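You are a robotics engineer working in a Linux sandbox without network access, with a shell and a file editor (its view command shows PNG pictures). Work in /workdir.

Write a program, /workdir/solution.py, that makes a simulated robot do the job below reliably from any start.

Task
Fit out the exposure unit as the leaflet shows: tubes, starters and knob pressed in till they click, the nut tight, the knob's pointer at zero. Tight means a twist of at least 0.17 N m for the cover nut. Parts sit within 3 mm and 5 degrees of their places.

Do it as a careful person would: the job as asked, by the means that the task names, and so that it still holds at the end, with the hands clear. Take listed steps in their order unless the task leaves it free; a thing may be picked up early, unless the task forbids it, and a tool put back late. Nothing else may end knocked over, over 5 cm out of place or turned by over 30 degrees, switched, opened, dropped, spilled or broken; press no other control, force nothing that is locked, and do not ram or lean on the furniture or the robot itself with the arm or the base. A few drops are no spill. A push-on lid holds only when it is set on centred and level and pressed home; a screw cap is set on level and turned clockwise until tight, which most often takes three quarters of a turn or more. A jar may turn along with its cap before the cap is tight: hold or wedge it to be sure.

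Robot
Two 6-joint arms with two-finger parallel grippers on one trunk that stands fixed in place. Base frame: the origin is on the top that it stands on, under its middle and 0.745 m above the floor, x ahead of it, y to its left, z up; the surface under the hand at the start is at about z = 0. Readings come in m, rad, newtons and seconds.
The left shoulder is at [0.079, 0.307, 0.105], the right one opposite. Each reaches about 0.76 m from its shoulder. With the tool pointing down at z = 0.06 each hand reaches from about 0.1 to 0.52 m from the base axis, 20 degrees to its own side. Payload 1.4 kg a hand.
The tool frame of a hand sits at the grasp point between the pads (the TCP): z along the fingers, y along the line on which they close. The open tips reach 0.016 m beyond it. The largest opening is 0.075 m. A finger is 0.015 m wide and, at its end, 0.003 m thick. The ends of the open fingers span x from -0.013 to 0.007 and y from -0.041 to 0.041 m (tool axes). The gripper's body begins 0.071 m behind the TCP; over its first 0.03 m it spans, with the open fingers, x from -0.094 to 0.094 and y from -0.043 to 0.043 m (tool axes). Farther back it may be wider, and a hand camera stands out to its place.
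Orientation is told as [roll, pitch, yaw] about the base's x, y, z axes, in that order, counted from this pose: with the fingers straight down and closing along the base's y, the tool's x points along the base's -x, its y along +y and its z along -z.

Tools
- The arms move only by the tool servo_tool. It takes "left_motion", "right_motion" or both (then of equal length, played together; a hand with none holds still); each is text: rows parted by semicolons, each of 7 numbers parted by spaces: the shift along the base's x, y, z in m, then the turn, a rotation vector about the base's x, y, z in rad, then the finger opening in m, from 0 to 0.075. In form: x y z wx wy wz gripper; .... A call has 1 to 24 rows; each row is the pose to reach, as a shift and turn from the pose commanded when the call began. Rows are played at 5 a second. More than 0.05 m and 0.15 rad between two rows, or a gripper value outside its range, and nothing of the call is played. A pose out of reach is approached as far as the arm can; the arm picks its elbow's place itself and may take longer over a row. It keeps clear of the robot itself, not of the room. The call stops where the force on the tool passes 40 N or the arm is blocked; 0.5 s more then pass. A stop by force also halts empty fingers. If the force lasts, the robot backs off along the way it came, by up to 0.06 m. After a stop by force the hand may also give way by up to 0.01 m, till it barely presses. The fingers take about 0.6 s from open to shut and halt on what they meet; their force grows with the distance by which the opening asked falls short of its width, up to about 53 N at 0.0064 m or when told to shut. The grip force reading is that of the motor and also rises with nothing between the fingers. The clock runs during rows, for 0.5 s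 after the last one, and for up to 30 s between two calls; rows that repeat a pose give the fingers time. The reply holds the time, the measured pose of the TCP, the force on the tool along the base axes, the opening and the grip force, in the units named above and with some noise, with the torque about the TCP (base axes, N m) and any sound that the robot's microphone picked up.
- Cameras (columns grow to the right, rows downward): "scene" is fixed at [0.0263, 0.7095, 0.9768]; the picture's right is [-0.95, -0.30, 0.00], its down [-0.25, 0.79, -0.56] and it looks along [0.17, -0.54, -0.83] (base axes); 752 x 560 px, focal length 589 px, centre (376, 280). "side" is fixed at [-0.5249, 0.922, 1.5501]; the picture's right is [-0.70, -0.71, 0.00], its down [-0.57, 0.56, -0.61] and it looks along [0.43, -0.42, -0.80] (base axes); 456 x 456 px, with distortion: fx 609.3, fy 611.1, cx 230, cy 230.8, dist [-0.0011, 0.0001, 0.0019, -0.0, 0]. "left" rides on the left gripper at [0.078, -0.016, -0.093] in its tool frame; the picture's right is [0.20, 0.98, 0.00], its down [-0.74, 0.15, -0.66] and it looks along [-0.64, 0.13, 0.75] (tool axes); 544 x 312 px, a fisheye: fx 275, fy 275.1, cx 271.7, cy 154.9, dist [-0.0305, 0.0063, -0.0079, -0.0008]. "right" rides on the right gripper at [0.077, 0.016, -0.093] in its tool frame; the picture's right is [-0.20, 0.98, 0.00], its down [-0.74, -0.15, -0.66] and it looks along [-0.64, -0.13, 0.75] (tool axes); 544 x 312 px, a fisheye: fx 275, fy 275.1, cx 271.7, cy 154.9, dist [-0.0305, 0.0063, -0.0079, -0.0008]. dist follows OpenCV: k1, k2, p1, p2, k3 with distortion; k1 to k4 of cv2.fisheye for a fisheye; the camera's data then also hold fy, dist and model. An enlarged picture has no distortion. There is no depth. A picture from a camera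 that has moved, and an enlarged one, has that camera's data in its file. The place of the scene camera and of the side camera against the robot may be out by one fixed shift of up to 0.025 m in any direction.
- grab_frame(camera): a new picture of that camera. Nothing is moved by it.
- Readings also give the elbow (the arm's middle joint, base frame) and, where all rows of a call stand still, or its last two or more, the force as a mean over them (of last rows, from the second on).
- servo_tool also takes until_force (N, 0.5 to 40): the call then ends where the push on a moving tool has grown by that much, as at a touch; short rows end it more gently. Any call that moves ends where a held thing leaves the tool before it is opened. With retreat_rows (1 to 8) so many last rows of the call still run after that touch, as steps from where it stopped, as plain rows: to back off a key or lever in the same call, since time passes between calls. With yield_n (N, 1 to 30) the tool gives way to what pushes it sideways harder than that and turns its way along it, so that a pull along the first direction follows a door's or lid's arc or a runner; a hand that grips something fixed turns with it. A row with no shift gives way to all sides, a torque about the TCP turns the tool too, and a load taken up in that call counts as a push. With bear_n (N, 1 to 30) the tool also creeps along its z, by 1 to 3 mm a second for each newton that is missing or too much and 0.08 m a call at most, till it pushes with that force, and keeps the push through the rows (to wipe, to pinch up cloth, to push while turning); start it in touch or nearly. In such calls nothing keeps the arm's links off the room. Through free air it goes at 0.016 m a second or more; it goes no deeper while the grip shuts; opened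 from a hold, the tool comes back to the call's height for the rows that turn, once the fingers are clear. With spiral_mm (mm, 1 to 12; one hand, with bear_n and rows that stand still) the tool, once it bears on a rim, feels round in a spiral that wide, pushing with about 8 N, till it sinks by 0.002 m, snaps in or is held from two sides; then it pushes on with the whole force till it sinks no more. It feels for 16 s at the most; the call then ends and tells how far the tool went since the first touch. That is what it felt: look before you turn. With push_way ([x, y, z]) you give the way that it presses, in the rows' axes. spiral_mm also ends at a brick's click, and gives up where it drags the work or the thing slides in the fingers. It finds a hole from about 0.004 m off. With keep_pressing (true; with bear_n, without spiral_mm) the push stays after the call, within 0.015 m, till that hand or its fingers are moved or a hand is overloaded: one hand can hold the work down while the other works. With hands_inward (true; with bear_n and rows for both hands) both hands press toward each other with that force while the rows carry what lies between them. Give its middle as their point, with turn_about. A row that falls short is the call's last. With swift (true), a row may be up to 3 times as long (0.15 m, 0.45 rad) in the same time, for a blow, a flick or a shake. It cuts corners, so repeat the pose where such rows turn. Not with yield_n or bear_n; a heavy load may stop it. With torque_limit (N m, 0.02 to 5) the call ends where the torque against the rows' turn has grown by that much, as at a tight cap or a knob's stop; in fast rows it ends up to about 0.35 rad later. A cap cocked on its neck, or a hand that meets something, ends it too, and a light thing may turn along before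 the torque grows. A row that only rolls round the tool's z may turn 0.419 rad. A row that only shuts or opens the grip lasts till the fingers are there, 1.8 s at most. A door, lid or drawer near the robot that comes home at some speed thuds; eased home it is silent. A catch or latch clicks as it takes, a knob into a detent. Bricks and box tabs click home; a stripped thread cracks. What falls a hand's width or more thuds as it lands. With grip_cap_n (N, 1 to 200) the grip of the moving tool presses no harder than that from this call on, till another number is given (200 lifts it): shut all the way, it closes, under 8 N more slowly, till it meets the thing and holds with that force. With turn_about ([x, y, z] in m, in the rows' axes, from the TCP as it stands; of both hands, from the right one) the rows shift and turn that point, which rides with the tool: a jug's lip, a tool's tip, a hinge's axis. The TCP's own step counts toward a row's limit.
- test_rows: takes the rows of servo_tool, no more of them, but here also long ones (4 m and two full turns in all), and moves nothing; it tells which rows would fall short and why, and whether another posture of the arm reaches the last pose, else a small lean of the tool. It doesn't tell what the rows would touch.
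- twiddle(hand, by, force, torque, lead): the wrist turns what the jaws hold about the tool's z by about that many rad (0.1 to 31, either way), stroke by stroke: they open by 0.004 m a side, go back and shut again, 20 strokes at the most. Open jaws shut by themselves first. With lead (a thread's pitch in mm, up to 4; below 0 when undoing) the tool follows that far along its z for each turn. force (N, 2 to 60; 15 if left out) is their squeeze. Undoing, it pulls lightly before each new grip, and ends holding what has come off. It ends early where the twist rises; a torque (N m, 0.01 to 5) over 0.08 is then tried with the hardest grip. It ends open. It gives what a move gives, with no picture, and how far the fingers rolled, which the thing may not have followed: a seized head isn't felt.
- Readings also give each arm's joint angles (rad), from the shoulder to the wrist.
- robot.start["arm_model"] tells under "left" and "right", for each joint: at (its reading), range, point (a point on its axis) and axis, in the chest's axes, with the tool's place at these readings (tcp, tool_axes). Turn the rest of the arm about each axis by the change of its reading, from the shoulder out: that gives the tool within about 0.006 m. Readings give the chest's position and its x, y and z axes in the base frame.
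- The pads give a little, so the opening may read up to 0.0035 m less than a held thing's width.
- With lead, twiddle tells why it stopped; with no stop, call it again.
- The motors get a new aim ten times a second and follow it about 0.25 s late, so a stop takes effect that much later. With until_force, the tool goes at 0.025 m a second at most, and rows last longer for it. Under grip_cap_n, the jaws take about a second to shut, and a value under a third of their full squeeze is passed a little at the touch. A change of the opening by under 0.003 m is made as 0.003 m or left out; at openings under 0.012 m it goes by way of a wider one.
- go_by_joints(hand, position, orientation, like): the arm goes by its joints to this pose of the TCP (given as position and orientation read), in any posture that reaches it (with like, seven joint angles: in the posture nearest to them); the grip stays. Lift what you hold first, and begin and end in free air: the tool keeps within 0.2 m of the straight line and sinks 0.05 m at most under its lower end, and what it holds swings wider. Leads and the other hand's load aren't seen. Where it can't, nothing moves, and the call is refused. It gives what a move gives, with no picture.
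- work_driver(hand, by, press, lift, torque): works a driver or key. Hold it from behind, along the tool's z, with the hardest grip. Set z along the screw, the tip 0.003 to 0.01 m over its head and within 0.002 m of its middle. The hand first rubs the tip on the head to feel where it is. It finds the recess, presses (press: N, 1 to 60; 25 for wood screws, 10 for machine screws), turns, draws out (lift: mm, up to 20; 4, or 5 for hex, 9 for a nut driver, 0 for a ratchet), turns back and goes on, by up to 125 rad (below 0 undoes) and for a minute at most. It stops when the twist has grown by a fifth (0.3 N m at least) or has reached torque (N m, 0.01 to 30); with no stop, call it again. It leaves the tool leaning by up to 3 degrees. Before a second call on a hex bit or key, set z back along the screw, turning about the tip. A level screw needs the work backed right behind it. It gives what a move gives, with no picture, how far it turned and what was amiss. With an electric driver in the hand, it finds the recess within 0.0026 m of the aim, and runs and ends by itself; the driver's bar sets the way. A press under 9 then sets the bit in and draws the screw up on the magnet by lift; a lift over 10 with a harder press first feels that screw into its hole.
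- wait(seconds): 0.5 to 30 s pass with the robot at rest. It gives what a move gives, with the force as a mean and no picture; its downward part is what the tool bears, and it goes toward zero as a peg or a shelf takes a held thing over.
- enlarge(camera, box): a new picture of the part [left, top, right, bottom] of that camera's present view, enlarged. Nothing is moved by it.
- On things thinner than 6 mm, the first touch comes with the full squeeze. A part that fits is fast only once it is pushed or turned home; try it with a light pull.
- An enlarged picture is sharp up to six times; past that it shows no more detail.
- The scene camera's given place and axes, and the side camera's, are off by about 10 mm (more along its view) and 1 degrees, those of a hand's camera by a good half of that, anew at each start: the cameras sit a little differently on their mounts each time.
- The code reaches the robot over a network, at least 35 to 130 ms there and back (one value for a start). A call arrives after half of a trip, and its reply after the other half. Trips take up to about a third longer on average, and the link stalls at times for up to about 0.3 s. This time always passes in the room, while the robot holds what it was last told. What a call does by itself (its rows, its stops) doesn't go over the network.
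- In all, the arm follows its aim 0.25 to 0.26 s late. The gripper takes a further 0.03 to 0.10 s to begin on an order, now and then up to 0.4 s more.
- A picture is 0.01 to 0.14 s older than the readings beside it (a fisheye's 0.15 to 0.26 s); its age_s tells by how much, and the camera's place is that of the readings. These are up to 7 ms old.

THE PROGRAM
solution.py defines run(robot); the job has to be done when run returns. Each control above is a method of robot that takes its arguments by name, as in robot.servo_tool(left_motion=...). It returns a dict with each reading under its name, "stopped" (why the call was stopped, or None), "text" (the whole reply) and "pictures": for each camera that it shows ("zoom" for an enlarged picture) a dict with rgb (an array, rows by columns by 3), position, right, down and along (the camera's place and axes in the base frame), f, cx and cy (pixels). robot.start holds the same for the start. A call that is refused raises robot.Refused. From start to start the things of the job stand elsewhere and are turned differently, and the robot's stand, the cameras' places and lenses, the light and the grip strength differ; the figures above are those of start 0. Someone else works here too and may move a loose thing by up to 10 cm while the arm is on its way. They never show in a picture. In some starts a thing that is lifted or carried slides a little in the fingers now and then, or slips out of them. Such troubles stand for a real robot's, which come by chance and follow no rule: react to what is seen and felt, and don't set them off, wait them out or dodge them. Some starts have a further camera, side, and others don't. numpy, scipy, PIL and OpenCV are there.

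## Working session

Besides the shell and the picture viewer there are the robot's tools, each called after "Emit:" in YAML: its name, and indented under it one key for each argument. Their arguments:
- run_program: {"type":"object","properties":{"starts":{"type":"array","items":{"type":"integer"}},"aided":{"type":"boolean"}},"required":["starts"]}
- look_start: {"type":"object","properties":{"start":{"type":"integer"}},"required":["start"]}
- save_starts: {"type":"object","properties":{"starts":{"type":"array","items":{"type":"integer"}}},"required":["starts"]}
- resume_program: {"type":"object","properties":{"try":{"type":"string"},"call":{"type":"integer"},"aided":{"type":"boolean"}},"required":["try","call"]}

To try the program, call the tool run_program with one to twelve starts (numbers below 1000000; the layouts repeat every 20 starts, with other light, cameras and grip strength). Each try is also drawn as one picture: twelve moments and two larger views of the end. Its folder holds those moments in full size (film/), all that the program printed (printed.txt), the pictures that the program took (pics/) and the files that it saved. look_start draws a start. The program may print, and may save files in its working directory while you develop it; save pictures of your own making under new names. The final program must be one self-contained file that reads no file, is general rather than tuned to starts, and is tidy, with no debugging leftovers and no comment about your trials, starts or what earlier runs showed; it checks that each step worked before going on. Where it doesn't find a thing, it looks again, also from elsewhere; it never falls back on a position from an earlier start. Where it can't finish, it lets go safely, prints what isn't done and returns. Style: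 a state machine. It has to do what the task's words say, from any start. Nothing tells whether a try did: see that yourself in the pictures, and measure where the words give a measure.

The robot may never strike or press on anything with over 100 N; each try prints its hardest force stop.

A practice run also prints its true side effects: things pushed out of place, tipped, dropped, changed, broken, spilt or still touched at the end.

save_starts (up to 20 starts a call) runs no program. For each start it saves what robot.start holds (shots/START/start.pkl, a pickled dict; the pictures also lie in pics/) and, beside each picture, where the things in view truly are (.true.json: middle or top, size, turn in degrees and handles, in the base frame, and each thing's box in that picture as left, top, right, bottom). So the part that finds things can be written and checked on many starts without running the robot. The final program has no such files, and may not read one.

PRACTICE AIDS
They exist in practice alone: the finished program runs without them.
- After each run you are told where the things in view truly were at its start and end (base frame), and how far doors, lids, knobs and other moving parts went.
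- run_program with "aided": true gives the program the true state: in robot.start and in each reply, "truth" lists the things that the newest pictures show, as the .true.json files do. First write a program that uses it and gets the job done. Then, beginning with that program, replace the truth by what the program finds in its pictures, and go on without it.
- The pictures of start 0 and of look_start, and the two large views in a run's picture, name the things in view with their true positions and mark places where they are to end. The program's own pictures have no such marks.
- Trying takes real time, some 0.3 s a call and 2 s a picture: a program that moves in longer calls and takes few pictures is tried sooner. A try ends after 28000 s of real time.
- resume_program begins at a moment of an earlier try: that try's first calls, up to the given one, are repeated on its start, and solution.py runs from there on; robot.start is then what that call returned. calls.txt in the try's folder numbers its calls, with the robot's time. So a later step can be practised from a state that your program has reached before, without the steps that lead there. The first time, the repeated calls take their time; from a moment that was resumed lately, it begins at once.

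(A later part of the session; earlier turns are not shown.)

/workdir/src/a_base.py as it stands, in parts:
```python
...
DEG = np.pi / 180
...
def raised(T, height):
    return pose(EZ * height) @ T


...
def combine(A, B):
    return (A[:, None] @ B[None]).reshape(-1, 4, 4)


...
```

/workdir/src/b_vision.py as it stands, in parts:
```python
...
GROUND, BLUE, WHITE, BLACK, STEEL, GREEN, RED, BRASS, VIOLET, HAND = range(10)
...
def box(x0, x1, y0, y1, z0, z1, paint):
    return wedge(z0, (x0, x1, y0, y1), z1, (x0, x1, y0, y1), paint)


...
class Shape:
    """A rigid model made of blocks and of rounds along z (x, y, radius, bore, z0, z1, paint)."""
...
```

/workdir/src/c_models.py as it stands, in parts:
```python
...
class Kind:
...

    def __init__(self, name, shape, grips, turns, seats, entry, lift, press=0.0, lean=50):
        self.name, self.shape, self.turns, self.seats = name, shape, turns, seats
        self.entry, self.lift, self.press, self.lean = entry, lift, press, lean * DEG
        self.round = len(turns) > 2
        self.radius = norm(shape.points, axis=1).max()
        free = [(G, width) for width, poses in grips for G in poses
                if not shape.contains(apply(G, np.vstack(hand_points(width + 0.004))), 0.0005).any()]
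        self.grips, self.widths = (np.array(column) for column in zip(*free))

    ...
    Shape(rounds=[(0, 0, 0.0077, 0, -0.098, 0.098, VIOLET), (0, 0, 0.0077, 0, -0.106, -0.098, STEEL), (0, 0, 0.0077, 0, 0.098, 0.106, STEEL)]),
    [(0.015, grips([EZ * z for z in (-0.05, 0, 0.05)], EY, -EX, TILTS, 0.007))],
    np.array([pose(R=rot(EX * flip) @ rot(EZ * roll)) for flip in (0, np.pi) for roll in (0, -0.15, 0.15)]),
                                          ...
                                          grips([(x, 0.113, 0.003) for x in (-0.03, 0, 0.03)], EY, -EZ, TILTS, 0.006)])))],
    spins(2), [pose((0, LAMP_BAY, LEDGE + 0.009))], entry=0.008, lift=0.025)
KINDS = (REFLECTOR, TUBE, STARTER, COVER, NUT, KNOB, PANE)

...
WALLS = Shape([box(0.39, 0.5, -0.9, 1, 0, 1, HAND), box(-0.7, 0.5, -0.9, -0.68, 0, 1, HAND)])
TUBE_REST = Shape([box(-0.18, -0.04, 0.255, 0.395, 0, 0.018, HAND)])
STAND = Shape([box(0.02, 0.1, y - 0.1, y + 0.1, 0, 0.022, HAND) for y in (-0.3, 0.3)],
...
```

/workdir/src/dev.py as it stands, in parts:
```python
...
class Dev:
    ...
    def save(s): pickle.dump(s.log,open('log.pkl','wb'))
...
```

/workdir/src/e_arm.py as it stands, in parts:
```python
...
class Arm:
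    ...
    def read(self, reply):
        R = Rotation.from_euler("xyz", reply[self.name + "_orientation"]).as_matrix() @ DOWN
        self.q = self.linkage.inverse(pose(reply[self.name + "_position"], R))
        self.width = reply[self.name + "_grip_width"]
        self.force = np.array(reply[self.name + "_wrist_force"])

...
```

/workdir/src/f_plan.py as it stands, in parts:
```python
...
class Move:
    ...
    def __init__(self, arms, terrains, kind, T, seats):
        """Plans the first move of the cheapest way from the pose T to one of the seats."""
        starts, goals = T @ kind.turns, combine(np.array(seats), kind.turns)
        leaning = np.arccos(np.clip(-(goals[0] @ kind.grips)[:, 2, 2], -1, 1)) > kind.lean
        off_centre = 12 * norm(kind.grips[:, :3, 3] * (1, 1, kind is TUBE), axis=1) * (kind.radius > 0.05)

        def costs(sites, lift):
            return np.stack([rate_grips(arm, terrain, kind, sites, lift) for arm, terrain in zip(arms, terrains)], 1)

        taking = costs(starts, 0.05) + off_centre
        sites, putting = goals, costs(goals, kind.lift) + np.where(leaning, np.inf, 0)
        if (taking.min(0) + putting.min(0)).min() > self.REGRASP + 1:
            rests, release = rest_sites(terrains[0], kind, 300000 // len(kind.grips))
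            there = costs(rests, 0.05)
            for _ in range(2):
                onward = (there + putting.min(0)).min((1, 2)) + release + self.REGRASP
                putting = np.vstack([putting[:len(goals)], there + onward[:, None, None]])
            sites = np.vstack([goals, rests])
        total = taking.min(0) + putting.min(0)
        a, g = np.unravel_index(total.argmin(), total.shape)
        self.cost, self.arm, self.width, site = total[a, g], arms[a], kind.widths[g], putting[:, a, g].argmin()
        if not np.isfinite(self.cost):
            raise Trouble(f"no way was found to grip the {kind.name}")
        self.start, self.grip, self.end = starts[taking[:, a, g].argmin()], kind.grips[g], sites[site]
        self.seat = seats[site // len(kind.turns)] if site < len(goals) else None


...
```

View /workdir/pics/m.png

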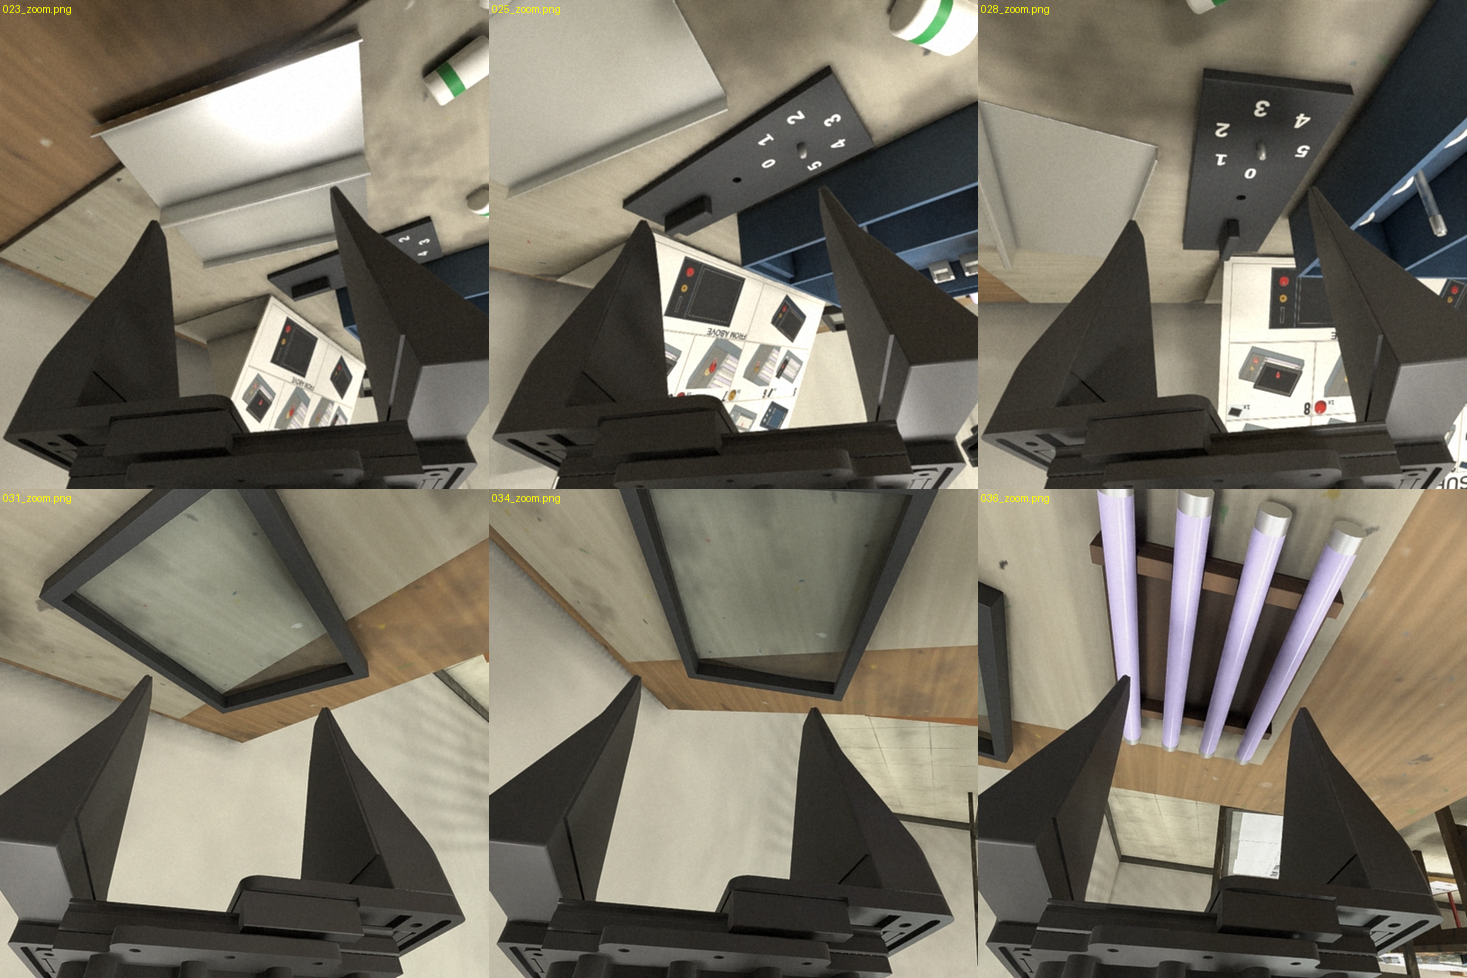

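```bash
cd /workdir && sed -n 1,50p t4.py | cut -c1-260; python3 - <<'E'
from PIL import Image
import numpy as np
a=np.array(Image.open('/workdir/runs/005_start5/pics/031_zoom.png').convert('RGB')).astype(float)
b=np.array(Image.open('/workdir/runs/005_start5/pics/036_zoom.png').convert('RGB')).astype(float)
f=lambda a,g:Image.fromarray((255*np.clip(a/255*g,0,1)**0.7).astype(np.uint8))
M=Image.new('RGB',(1500,780))
M.paste(f(a,2.2).crop((30,0,430,260)).resize((1200,780),Image.BICUBIC).crop((0,0,750,780)),(0,0))
M.paste(f(b,1.5).crop((110,20,410,320)).resize((750,750),Image.BICUBIC),(750,0))
M.save('/workdir/pics/m.png')
E
```

```text
exec(open('/workdir/devlib.py').read())
sys.path.insert(0,'src'); import kin
log=pickle.load(open('runs/005_start5/log.pkl','rb')); by={e['n']:e for e in log}
truth=json.load(open('shots/5/pics/000_scene.true.json'))['things']
for t in truth: print(t['name'],t['centre'],t['yaw'],t['tilt'])
F=np.diag([1,-1,1,1.]);G=np.diag([-1,1,1,1.])
def view(n,h):
    v=load(f'runs/005_start5/pics/{n:03d}_zoom')
    M=MOUNT if h=='left' else F@MOUNT@G
    off=pose(np.array([-5.9,-1.8,6.6] if h=='left' else [-4.1,-.9,4.2])/1000)
    v.cover=[(hand_shape(.075,0,.001),v.T@inv(M)@off)]
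    return v
def th(n,k=0): t=[t for t in truth if t['name']==n][k]; return np.array(t['centre']),t['yaw']*DEG
def cover(p,a=None):
    z=-.013;t=z+p['t']
    return Shape([box(-.095,.095,-.038,.038,z,t,BLACK),box(p['h0'],p['h1'],-p['hw'],p['hw'],t,z+p['hz'],BLACK)],[(p['sx'],0,p['sr'],0,t,z+p['sz'],STEEL),(p['ox'],0,p['or'],0,t,t+1e-4,STEEL)])
def refl(p,a=None):
    z=-.012;t=z+p['t'];L=p['L'];W=.0945
    return Shape([box(-W,W,-L,L,z,t,STEEL),box(-p['rw'],p['rw'],-p['rl'],p['rl'],t,z+p['rz'],STEEL)]+[box(s*W,s*(W-p['lw']),-L,L,t,z+p['lz'],STEEL) for s in (-1,1)])
def pane(p,a=None):
    z=-.009;X=p['X'];Y=.119;w=p['w'];t=z+p['h']
    return Shape([box(s*X,s*(X-w),-Y,Y,z,t,BLACK) for s in (-1,1)]+[box(-X+w,X-w,s*Y,s*(Y-w),z,t,BLACK) for s in (-1,1)])
def nut(p,a=None): return Shape([],[(0,0,.012,p['b'],p['m'],p['top'],BRASS),(0,0,p['r'],p['b'],-p['top'],p['m'],BRASS)])
def knob(p,a=None): return Shape([box(p['x0'],p['x1'],-p['w'],p['w'],p['h'],p['h']+.0003,WHITE)],[(0,0,.015,0,-p['h'],p['h'],RED)])
def starter(p,a=None): r=p['r'];return Shape([],[(0,0,r,0,-.0175,p['g0'],WHITE),(0,0,r,0,p['g0'],p['g1'],GREEN),(0,0,r,0,p['g1'],.0175,WHITE)])
def tube(p,a=None): r=p['r'];return Shape([],[(0,0,r,0,-p['c'],p['c'],VIOLET)]+[(0,0,p['rc'],0,*sorted((s*p['c'],s*.106)),STEEL) for s in (-1,1)])
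def start(v,sh,Ts,reach=.05):
    px=v.pixel_size(Ts[0][:3,3]); c=unit(Ts[0][:3,3]-v.T[:3,3])
    bs=search(v,sh,[moved(T,c*d) for T in Ts for d in (-.015,0,.015)],grid(reach,4*px,v.T[:3,0],v.T[:3,1]),3,keep=4,spacing=8)
    fs=[Fit([v],sh,b[1],spread(.015,4),spacing=4) for b in bs]; f=max(fs,key=lambda f:f.support); print('  start',[round(f.support,2) for f in fs]); return dict(views=[(v,None)],T=f.T,prior=spread(.02,4))
yaws=lambda c,y,R=np.eye(3),ds=(-6,-3,0,3,6):[pose(c,rot(EZ*(y+d*DEG))@R) for d in ds]
LY=rot(EY*np.pi/2); ims=[]
def do(make,p0,sig,sets):
    p=tune(make,p0,sig,sets,spacing=3)
    for s in sets:
        v=s['views'][0][0]; c=v.project(s['T'][:3,3]); sh=make(p); uv=v.project(apply(s['T'],sh.points)); r=min(260,np.abs(uv-c).max()+10)
        sc=max(1,int(200/r)); im=overlay(v,[(sh,s['T'])],sc,4); im=cv2.getRectSubPix(im,(int(2*r*sc),)*2,tuple(c*sc)); ims.append(cv2.resize(im,(440,440),interpolation=cv2.INTER_AREA))
p0={'t':.007,'h0':.029,'h1':.079,'hw':.005,'hz':.026,'sx':-.055,'sr':.003,'sz':.018,'ox':0,'or':.0035};c,y=th('timer cover')
do(cover,p0,{k:.003 for k in p0},[start(view(n,'right'),cover(p0),yaws(c,y+np.pi/2)) for n in (25,28)])
p0=dict(t=.0015,L=.0925,rw=.003,rl=.0925,rz=.024,lw=.0015,lz=.012);c,y=th('reflector')
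do(refl,p0,{k:.002 for k in p0},[start(view(n,'right'),refl(p0),yaws(c,y+np.pi/2)) for n in (21,23)])
p0=dict(X=.095,w=.012,h=.018);c,y=th('framed pane')
do(pane,p0,{k:.002 for k in p0},[start(view(n,'left'),pane(p0),yaws(c,y+np.pi/2)) for n in (31,)])
p0=dict(b=.003,m=-.003,top=.008,r=.007);c,y=th('cover nut')
do(nut,p0,{k:.002 for k in p0},[start(view(n,'right'),nut(p0),yaws(c,0,LY,range(0,360,20)),.04) for n in (11,14)])
p0=dict(x0=.002,x1=.0135,w=.0012,h=.009);c,y=th('timer knob')
do(knob,p0,{k:.002 for k in p0},[start(view(n,'right'),knob(p0),yaws(c,0,np.eye(3),range(0,360,20)),.04) for n in (18,)])
p0=dict(r=.0105,g0=.003,g1=.0105);c,y=th('lamp starter',1)
do(starter,p0,{k:.002 for k in p0},[start(view(n,'right'),starter(p0),yaws(c,0,LY,range(0,360,20)),.04) for n in (16,)])
p0=dict(r=.0075,rc=.0075,c=.096);c,y=th('ultraviolet tube',0)
```

View /workdir/pics/m.png

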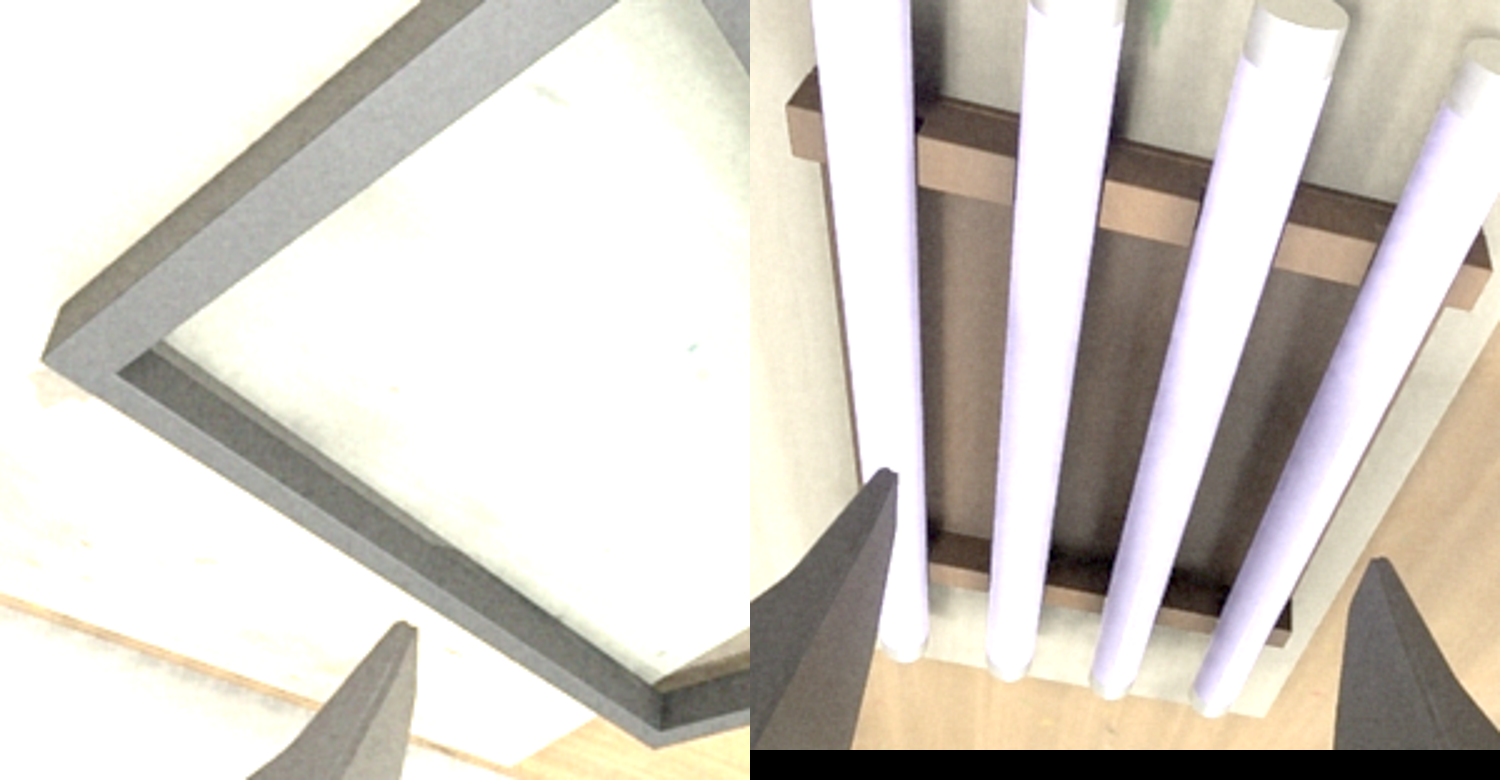

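```bash
cd /workdir
python3 - <<'E'
p='/workdir/src/c_models.py'; s=open(p).read()
s=s.replace("TUBE_REST = Shape([box(-0.18, -0.04, 0.255, 0.395, 0, 0.018, HAND)])",
"TUBE_REST = Shape([box(-0.18, -0.04, y0, y1, 0, top, BLACK) for y0, y1, top in ((0.255, 0.395, 0.004), (0.255, 0.265, 0.018), (0.385, 0.395, 0.018))])")
s=s.replace("press=0.0, lean=50):","press=0.0, lean=35, drop=0.0):").replace("self.entry, self.lift, self.press, self.lean = entry, lift, press, lean * DEG","self.entry, self.lift, self.press, self.lean, self.drop = entry, lift, press, lean * DEG, drop")
s=s.replace("entry=0.008, lift=0.025)\nKINDS","entry=0.008, lift=0.025, drop=0.005)\nKINDS")
s=s.replace("for z in (-0.05, 0, 0.05)]","for z in (-0.048, 0, 0.048)]")
open(p,'w').write(s)
p='/workdir/src/f_plan.py'; s=open(p).read()
s=s.replace("starts, goals = T @ kind.turns, combine(np.array(seats), kind.turns)","starts, goals = T @ kind.turns, raised(combine(np.array(seats), kind.turns), kind.drop)")
s=s.replace("300000 // len","150000 // len")
open(p,'w').write(s)
E
(python3 tp.py 0 1 2 3 4 5 6 7 8 9 > /tmp/a.txt &  python3 tp.py 10 11 12 13 14 15 16 17 18 19 > /tmp/b.txt; wait); cat /tmp/a.txt /tmp/b.txt > /tmp/c.txt; grep -c . /tmp/c.txt; grep -E "start |!!|reflector|pane|nut" /tmp/c.txt | cut -c1-140; grep tube /tmp/c.txt | head -8
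```

```text
373
start 0 [0.33  0.1   0.009]
  reflector   right cost 2.0 from [ 142. -400.   12.] tilt 16 to [ 0. 41. 18.] tilt 16 lean 0 grip [ 0. 42. 10.] w 0.004 SEAT 0.1s
  nut         right cost 0.7 from [-153. -323.    8.] tilt 0 to [   0. -122.   63.] tilt 0 lean 0 grip [ 0.  0. 12.] w 0.024 SEAT 0.2s
  pane        left  cost 1.5 from [176. 364.   9.] tilt 24 to [ 0. 41. 61.] tilt 24 lean 0 grip [-89.  -4.  12.] w 0.012 SEAT 0.1s
start 1 [0.33  0.1   0.009]
  reflector   right cost 1.8 from [  99. -436.   12.] tilt 16 to [ 0. 41. 18.] tilt 16 lean 0 grip [  0. -42.  10.] w 0.004 SEAT 0.1s
  nut         right cost 0.6 from [-147. -228.    8.] tilt 0 to [   0. -122.   63.] tilt 0 lean 0 grip [ 0.  0. 12.] w 0.024 SEAT 0.2s
  pane        left  cost 1.5 from [101. 402.   9.] tilt 24 to [ 0. 41. 61.] tilt 24 lean 0 grip [89.  4. 12.] w 0.012 SEAT 0.1s
start 2 [0.38  0.15  0.009]
  reflector   right cost 7.3 from [  88. -426.   12.] tilt 16 to [-120. -388.   12.] tilt 16 lean 0 grip [ 0.  2. 10.] w 0.004  3.0s
  reflector   left  cost 1.6 from [-120. -388.   12.] tilt 32 to [ 0. 41. 18.] tilt 32 lean 0 grip [  0. -44.   9.] w 0.004 SEAT 0.1s
  nut         left  cost 1.2 from [-185. -231.    8.] tilt 0 to [   0. -122.   63.] tilt 0 lean 0 grip [ 0.  0. 12.] w 0.024 SEAT 0.1s
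  pane        left  cost 1.7 from [161. 377.   9.] tilt 24 to [ 0. 41. 61.] tilt 24 lean 0 grip [-34. 113.  12.] w 0.012 SEAT 0.1s
start 3 [0.38  0.25  0.009]
  reflector   left  cost 2.5 from [  70. -405.   12.] tilt 32 to [ 0. 41. 18.] tilt 32 lean 0 grip [ 0. 44.  9.] w 0.004 SEAT 0.1s
  nut         right cost 14.0 from [-211. -289.    2.] tilt 2 to [ -99. -299.   12.] tilt 2 lean 90 grip [11.  0.  3.] w 0.024  4.9s
  nut         right cost 7.3 from [ -99. -299.   12.] tilt 50 to [-245. -192.    0.] tilt 33 lean 7 grip [-6.  0. 10.] w 0.024  6.1s
  nut         left  cost 0.5 from [-245. -192.   -1.] tilt 0 to [   0. -122.   63.] tilt 0 lean 0 grip [ 0.  0. 12.] w 0.024 SEAT 0.1s
  pane        left  cost 1.7 from [123. 396.   9.] tilt 24 to [ 0. 41. 61.] tilt 24 lean 0 grip [ 34. 113.  12.] w 0.012 SEAT 0.1s
start 4 [0.38  0.15  0.009]
  reflector   right cost 10.0 from [ 158. -367.   12.] tilt 32 to [  55. -276.   12.] tilt 32 lean 0 grip [  0. -36.   9.] w 0.004  2.9s
  reflector   left  cost 2.8 from [  55. -276.   12.] tilt 32 to [ 0. 41. 18.] tilt 32 lean 0 grip [  0. -44.   9.] w 0.004 SEAT 0.1s
  nut         left  cost 1.1 from [-167. -205.    8.] tilt 0 to [   0. -122.   63.] tilt 0 lean 0 grip [ 0.  0. 12.] w 0.024 SEAT 0.1s
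  pane        left  cost 1.6 from [ 82. 336.   9.] tilt 16 to [ 0. 41. 61.] tilt 16 lean 0 grip [  3. 113.  13.] w 0.012 SEAT 0.0s
start 5 [0.38  0.25  0.009]
  reflector   right cost 7.8 from [  85. -392.   12.] tilt 24 to [-130. -413.   12.] tilt 24 lean 0 grip [ 0. -3.  9.] w 0.004  2.8s
  reflector   left  cost 1.8 from [-130. -413.   12.] tilt 8 to [ 0. 41. 18.] tilt 8 lean 0 grip [  0. -21.  10.] w 0.004 SEAT 0.1s
  nut         right cost 11.9 from [-215. -300.    2.] tilt 30 to [-145. -269.   10.] tilt 40 lean 20 grip [-10.   0.   8.] w 0.024  5.9s
  nut         left  cost 0.6 from [-145. -269.    8.] tilt 0 to [   0. -122.   63.] tilt 0 lean 0 grip [ 0.  0. 12.] w 0.024 SEAT 0.2s
  pane        left  cost 1.7 from [154. 397.   9.] tilt 24 to [ 0. 41. 61.] tilt 24 lean 0 grip [ 34. 113.  12.] w 0.012 SEAT 0.1s
start 6 [0.33  0.25  0.009]
  reflector   right cost 6.7 from [ 122. -417.   12.] tilt 16 to [ -73. -369.   12.] tilt 16 lean 0 grip [ 0.  2. 10.] w 0.004  3.8s
  reflector   left  cost 0.5 from [ -73. -369.   12.] tilt 16 to [ 0. 41. 18.] tilt 16 lean 0 grip [ 0.  2. 10.] w 0.004 SEAT 0.1s
  nut         left  cost 0.5 from [-172. -277.    8.] tilt 0 to [   0. -122.   63.] tilt 0 lean 0 grip [ 0.  0. 12.] w 0.024 SEAT 0.2s
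  pane        left  cost 1.5 from [109. 365.   9.] tilt 16 to [ 0. 41. 61.] tilt 16 lean 0 grip [ -3. 113.  13.] w 0.012 SEAT 0.1s
start 7 [0.38  0.05  0.009]
  reflector   right cost 1.6 from [ 105. -409.   12.] tilt 16 to [ 0. 41. 18.] tilt 16 lean 0 grip [  0. -42.  10.] w 0.004 SEAT 0.1s
  nut         right cost 6.3 from [-205. -113.    1.] tilt 0 to [   0. -122.   63.] tilt 0 lean 0 grip [ 0.  0. 12.] w 0.024 SEAT 6.1s
  pane        left  cost 1.3 from [117. 379.   9.] tilt 16 to [ 0. 41. 61.] tilt 16 lean 0 grip [89. -3. 13.] w 0.012 SEAT 0.1s
start 8 [0.38  0.15  0.009]
   !! no way was found to grip the reflector [ 0.087 -0.433  0.012]
  nut         left  cost 1.2 from [-192. -225.    8.] tilt 0 to [   0. -122.   63.] tilt 0 lean 0 grip [ 0.  0. 12.] w 0.024 SEAT 0.2s
  pane        left  cost 1.6 from [164. 384.   9.] tilt 24 to [ 0. 41. 61.] tilt 24 lean 0 grip [  4. 113.  12.] w 0.012 SEAT 0.1s
start 9 [0.38  0.05  0.009]
  reflector   right cost 2.4 from [ 123. -384.   12.] tilt 32 to [ 0. 41. 18.] tilt 32 lean 0 grip [  0. -36.   9.] w 0.004 SEAT 0.1s
  nut         right cost 0.7 from [-177. -211.    8.] tilt 0 to [   0. -122.   63.] tilt 0 lean 0 grip [ 0.  0. 12.] w 0.024 SEAT 0.2s
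  pane        left  cost 1.3 from [126. 401.   9.] tilt 24 to [ 0. 41. 61.] tilt 24 lean 0 grip [89. -4. 12.] w 0.012 SEAT 0.1s
start 10 [0.38  0.05  0.009]
  reflector   right cost 2.2 from [ 111. -369.   12.] tilt 32 to [ 0. 41. 18.] tilt 32 lean 0 grip [ 0. 36.  9.] w 0.004 SEAT 0.1s
  nut         right cost 0.7 from [-153. -213.    8.] tilt 0 to [   0. -122.   63.] tilt 0 lean 0 grip [ 0.  0. 12.] w 0.024 SEAT 0.2s
  pane        left  cost 1.4 from [128. 419.   9.] tilt 16 to [ 0. 41. 61.] tilt 16 lean 0 grip [89. -3. 13.] w 0.012 SEAT 0.1s
start 11 [0.38  0.25  0.009]
  reflector   right cost 8.6 from [ 143. -405.   12.] tilt 24 to [  82. -398.   12.] tilt 24 lean 0 grip [0. 3. 9.] w 0.004  2.9s
  reflector   left  cost 2.7 from [  82. -398.   12.] tilt 32 to [ 0. 41. 18.] tilt 32 lean 0 grip [  0. -44.   9.] w 0.004 SEAT 0.1s
  nut         left  cost 0.6 from [-171. -277.    8.] tilt 0 to [   0. -122.   63.] tilt 0 lean 0 grip [ 0.  0. 12.] w 0.024 SEAT 0.2s
  pane        left  cost 2.4 from [169. 363.   9.] tilt 24 to [ 0. 41. 61.] tilt 24 lean 0 grip [-89. -34.  12.] w 0.012 SEAT 0.1s
start 12 [0.33  0.1   0.009]
  reflector   right cost 2.0 from [  59. -400.   12.] tilt 16 to [ 0. 41. 18.] tilt 16 lean 0 grip [  0. -42.  10.] w 0.004 SEAT 0.1s
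  nut         right cost 1.3 from [-168. -319.    8.] tilt 0 to [   0. -122.   63.] tilt 0 lean 0 grip [ 0.  0. 12.] w 0.024 SEAT 0.1s
  pane        left  cost 1.3 from [127. 410.   9.] tilt 16 to [ 0. 41. 61.] tilt 16 lean 0 grip [89. -3. 13.] w 0.012 SEAT 0.1s
start 13 [0.33  0.1   0.009]
  reflector   right cost 1.8 from [ 155. -379.   12.] tilt 16 to [ 0. 41. 18.] tilt 16 lean 0 grip [  0. -42.  10.] w 0.004 SEAT 0.1s
  nut         right cost 2.3 from [-175. -324.    8.] tilt 0 to [   0. -122.   63.] tilt 0 lean 0 grip [ 0.  0. 12.] w 0.024 SEAT 0.1s
  pane        left  cost 1.3 from [141. 372.   9.] tilt 16 to [ 0. 41. 61.] tilt 16 lean 0 grip [89. -3. 13.] w 0.012 SEAT 0.1s
start 14 [0.33  0.1   0.009]
  reflector   right cost 1.9 from [ 110. -395.   12.] tilt 16 to [ 0. 41. 18.] tilt 16 lean 0 grip [  0. -42.  10.] w 0.004 SEAT 0.1s
  nut         right cost 0.6 from [-113. -229.    8.] tilt 0 to [   0. -122.   63.] tilt 0 lean 0 grip [ 0.  0. 12.] w 0.024 SEAT 0.2s
  pane        left  cost 1.4 from [110. 386.   9.] tilt 24 to [ 0. 41. 61.] tilt 24 lean 0 grip [89.  4. 12.] w 0.012 SEAT 0.1s
start 15 [0.38  0.25  0.009]
  reflector   right cost 8.1 from [  78. -434.   12.] tilt 8 to [  60. -400.   12.] tilt 8 lean 0 grip [ 0. -1. 10.] w 0.004  2.8s
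  reflector   left  cost 2.4 from [  60. -400.   12.] tilt 32 to [ 0. 41. 18.] tilt 32 lean 0 grip [  0. -44.   9.] w 0.004 SEAT 0.1s
  nut         left  cost 14.5 from [-208. -216.    2.] tilt 9 to [-144. -157.   12.] tilt 9 lean 90 grip [11.  0.  5.] w 0.024  6.0s
  nut         left  cost 7.1 from [-144. -157.   12.] tilt 44 to [-160. -230.    8.] tilt 46 lean 0 grip [ 8.  0. 11.] w 0.024  5.8s
  nut         left  cost 0.5 from [-160. -230.    8.] tilt 0 to [   0. -122.   63.] tilt 0 lean 0 grip [ 0.  0. 12.] w 0.024 SEAT 0.1s
  pane        left  cost 1.5 from [ 82. 336.   9.] tilt 16 to [ 0. 41. 61.] tilt 16 lean 0 grip [  3. 113.  13.] w 0.012 SEAT 0.1s
start 16 [0.38  0.25  0.009]
  reflector   right cost 7.7 from [ 103. -450.   12.] tilt 8 to [-130. -406.   12.] tilt 8 lean 0 grip [ 0. 19. 10.] w 0.004  3.5s
  reflector   left  cost 1.1 from [-130. -406.   12.] tilt 16 to [ 0. 41. 18.] tilt 16 lean 0 grip [  0. -22.  10.] w 0.004 SEAT 0.1s
  nut         left  cost 0.6 from [-164. -280.    8.] tilt 0 to [   0. -122.   63.] tilt 0 lean 0 grip [ 0.  0. 12.] w 0.024 SEAT 0.2s
  pane        left  cost 1.6 from [135. 360.   9.] tilt 24 to [ 0. 41. 61.] tilt 24 lean 0 grip [ 34. 113.  12.] w 0.012 SEAT 0.1s
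start 17 [0.38  0.25  0.009]
  reflector   right cost 6.7 from [ 105. -437.   12.] tilt 16 to [-152. -306.   12.] tilt 16 lean 0 grip [ 0.  2. 10.] w 0.004  3.7s
  reflector   left  cost 0.4 from [-152. -306.   12.] tilt 8 to [ 0. 41. 18.] tilt 8 lean 0 grip [ 0.  1. 10.] w 0.004 SEAT 0.1s
  nut         left  cost 0.7 from [-185. -340.    8.] tilt 0 to [   0. -122.   63.] tilt 0 lean 0 grip [ 0.  0. 12.] w 0.024 SEAT 0.2s
  pane        left  cost 1.5 from [ 82. 336.   9.] tilt 16 to [ 0. 41. 61.] tilt 16 lean 0 grip [  3. 113.  13.] w 0.012 SEAT 0.1s
start 18 [0.33  0.1   0.009]
  reflector   right cost 1.9 from [ 101. -445.   12.] tilt 16 to [ 0. 41. 18.] tilt 16 lean 0 grip [ 0. 42. 10.] w 0.004 SEAT 0.1s
  nut         right cost 2.4 from [-183. -324.    8.] tilt 0 to [   0. -122.   63.] tilt 0 lean 0 grip [ 0.  0. 12.] w 0.024 SEAT 0.1s
  pane        left  cost 1.5 from [ 82. 336.   9.] tilt 24 to [ 0. 41. 61.] tilt 24 lean 0 grip [89.  4. 12.] w 0.012 SEAT 0.1s
start 19 [0.38  0.25  0.009]
  reflector   right cost 6.7 from [  83. -446.   12.] tilt 24 to [  39. -294.   12.] tilt 24 lean 0 grip [ 0. -3.  9.] w 0.004  3.9s
  reflector   left  cost 1.2 from [  39. -294.   12.] tilt 16 to [ 0. 41. 18.] tilt 16 lean 0 grip [  0. -22.  10.] w 0.004 SEAT 0.1s
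  nut         left  cost 12.7 from [-216. -353.    2.] tilt 9 to [-144. -157.   12.] tilt 9 lean 90 grip [11.  0.  5.] w 0.024  5.8s
  nut         left  cost 7.1 from [-144. -157.   12.] tilt 44 to [-160. -230.    8.] tilt 46 lean 0 grip [ 8.  0. 11.] w 0.024  6.4s
  nut         left  cost 0.5 from [-160. -230.    8.] tilt 0 to [   0. -122.   63.] tilt 0 lean 0 grip [ 0.  0. 12.] w 0.024 SEAT 0.2s
  pane        left  cost 1.7 from [124. 401.   9.] tilt 24 to [ 0. 41. 61.] tilt 24 lean 0 grip [ 34. 113.  12.] w 0.012 SEAT 0.1s
  tube        left  cost 0.4 from [-164.  325.   19.] tilt 0 to [-29.  41.  27.] tilt 9 lean 90 grip [9. 0. 0.] w 0.015 SEAT 0.1s
  tube        left  cost 0.2 from [-128.  325.   19.] tilt 12 to [67. 41. 27.] tilt 12 lean 90 grip [9. 0. 1.] w 0.015 SEAT 0.1s
  tube        left  cost 0.3 from [-92. 325.  19.] tilt 12 to [29. 41. 27.] tilt 8 lean 90 grip [9. 0. 1.] w 0.015 SEAT 0.1s
  tube        left  cost 0.4 from [-56. 325.  19.] tilt 18 to [-67.  41.  27.] tilt 18 lean 90 grip [ 9.  0. -2.] w 0.015 SEAT 0.1s
  tube        left  cost 0.4 from [-164.  325.   19.] tilt 0 to [-29.  41.  27.] tilt 9 lean 90 grip [9. 0. 0.] w 0.015 SEAT 0.1s
  tube        left  cost 0.2 from [-128.  325.   19.] tilt 12 to [67. 41. 27.] tilt 12 lean 90 grip [9. 0. 1.] w 0.015 SEAT 0.2s
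  tube        left  cost 0.3 from [-92. 325.  19.] tilt 12 to [29. 41. 27.] tilt 8 lean 90 grip [9. 0. 1.] w 0.015 SEAT 0.2s
  tube        left  cost 0.4 from [-56. 325.  19.] tilt 18 to [-67.  41.  27.] tilt 18 lean 90 grip [9. 0. 2.] w 0.015 SEAT 0.1s
```

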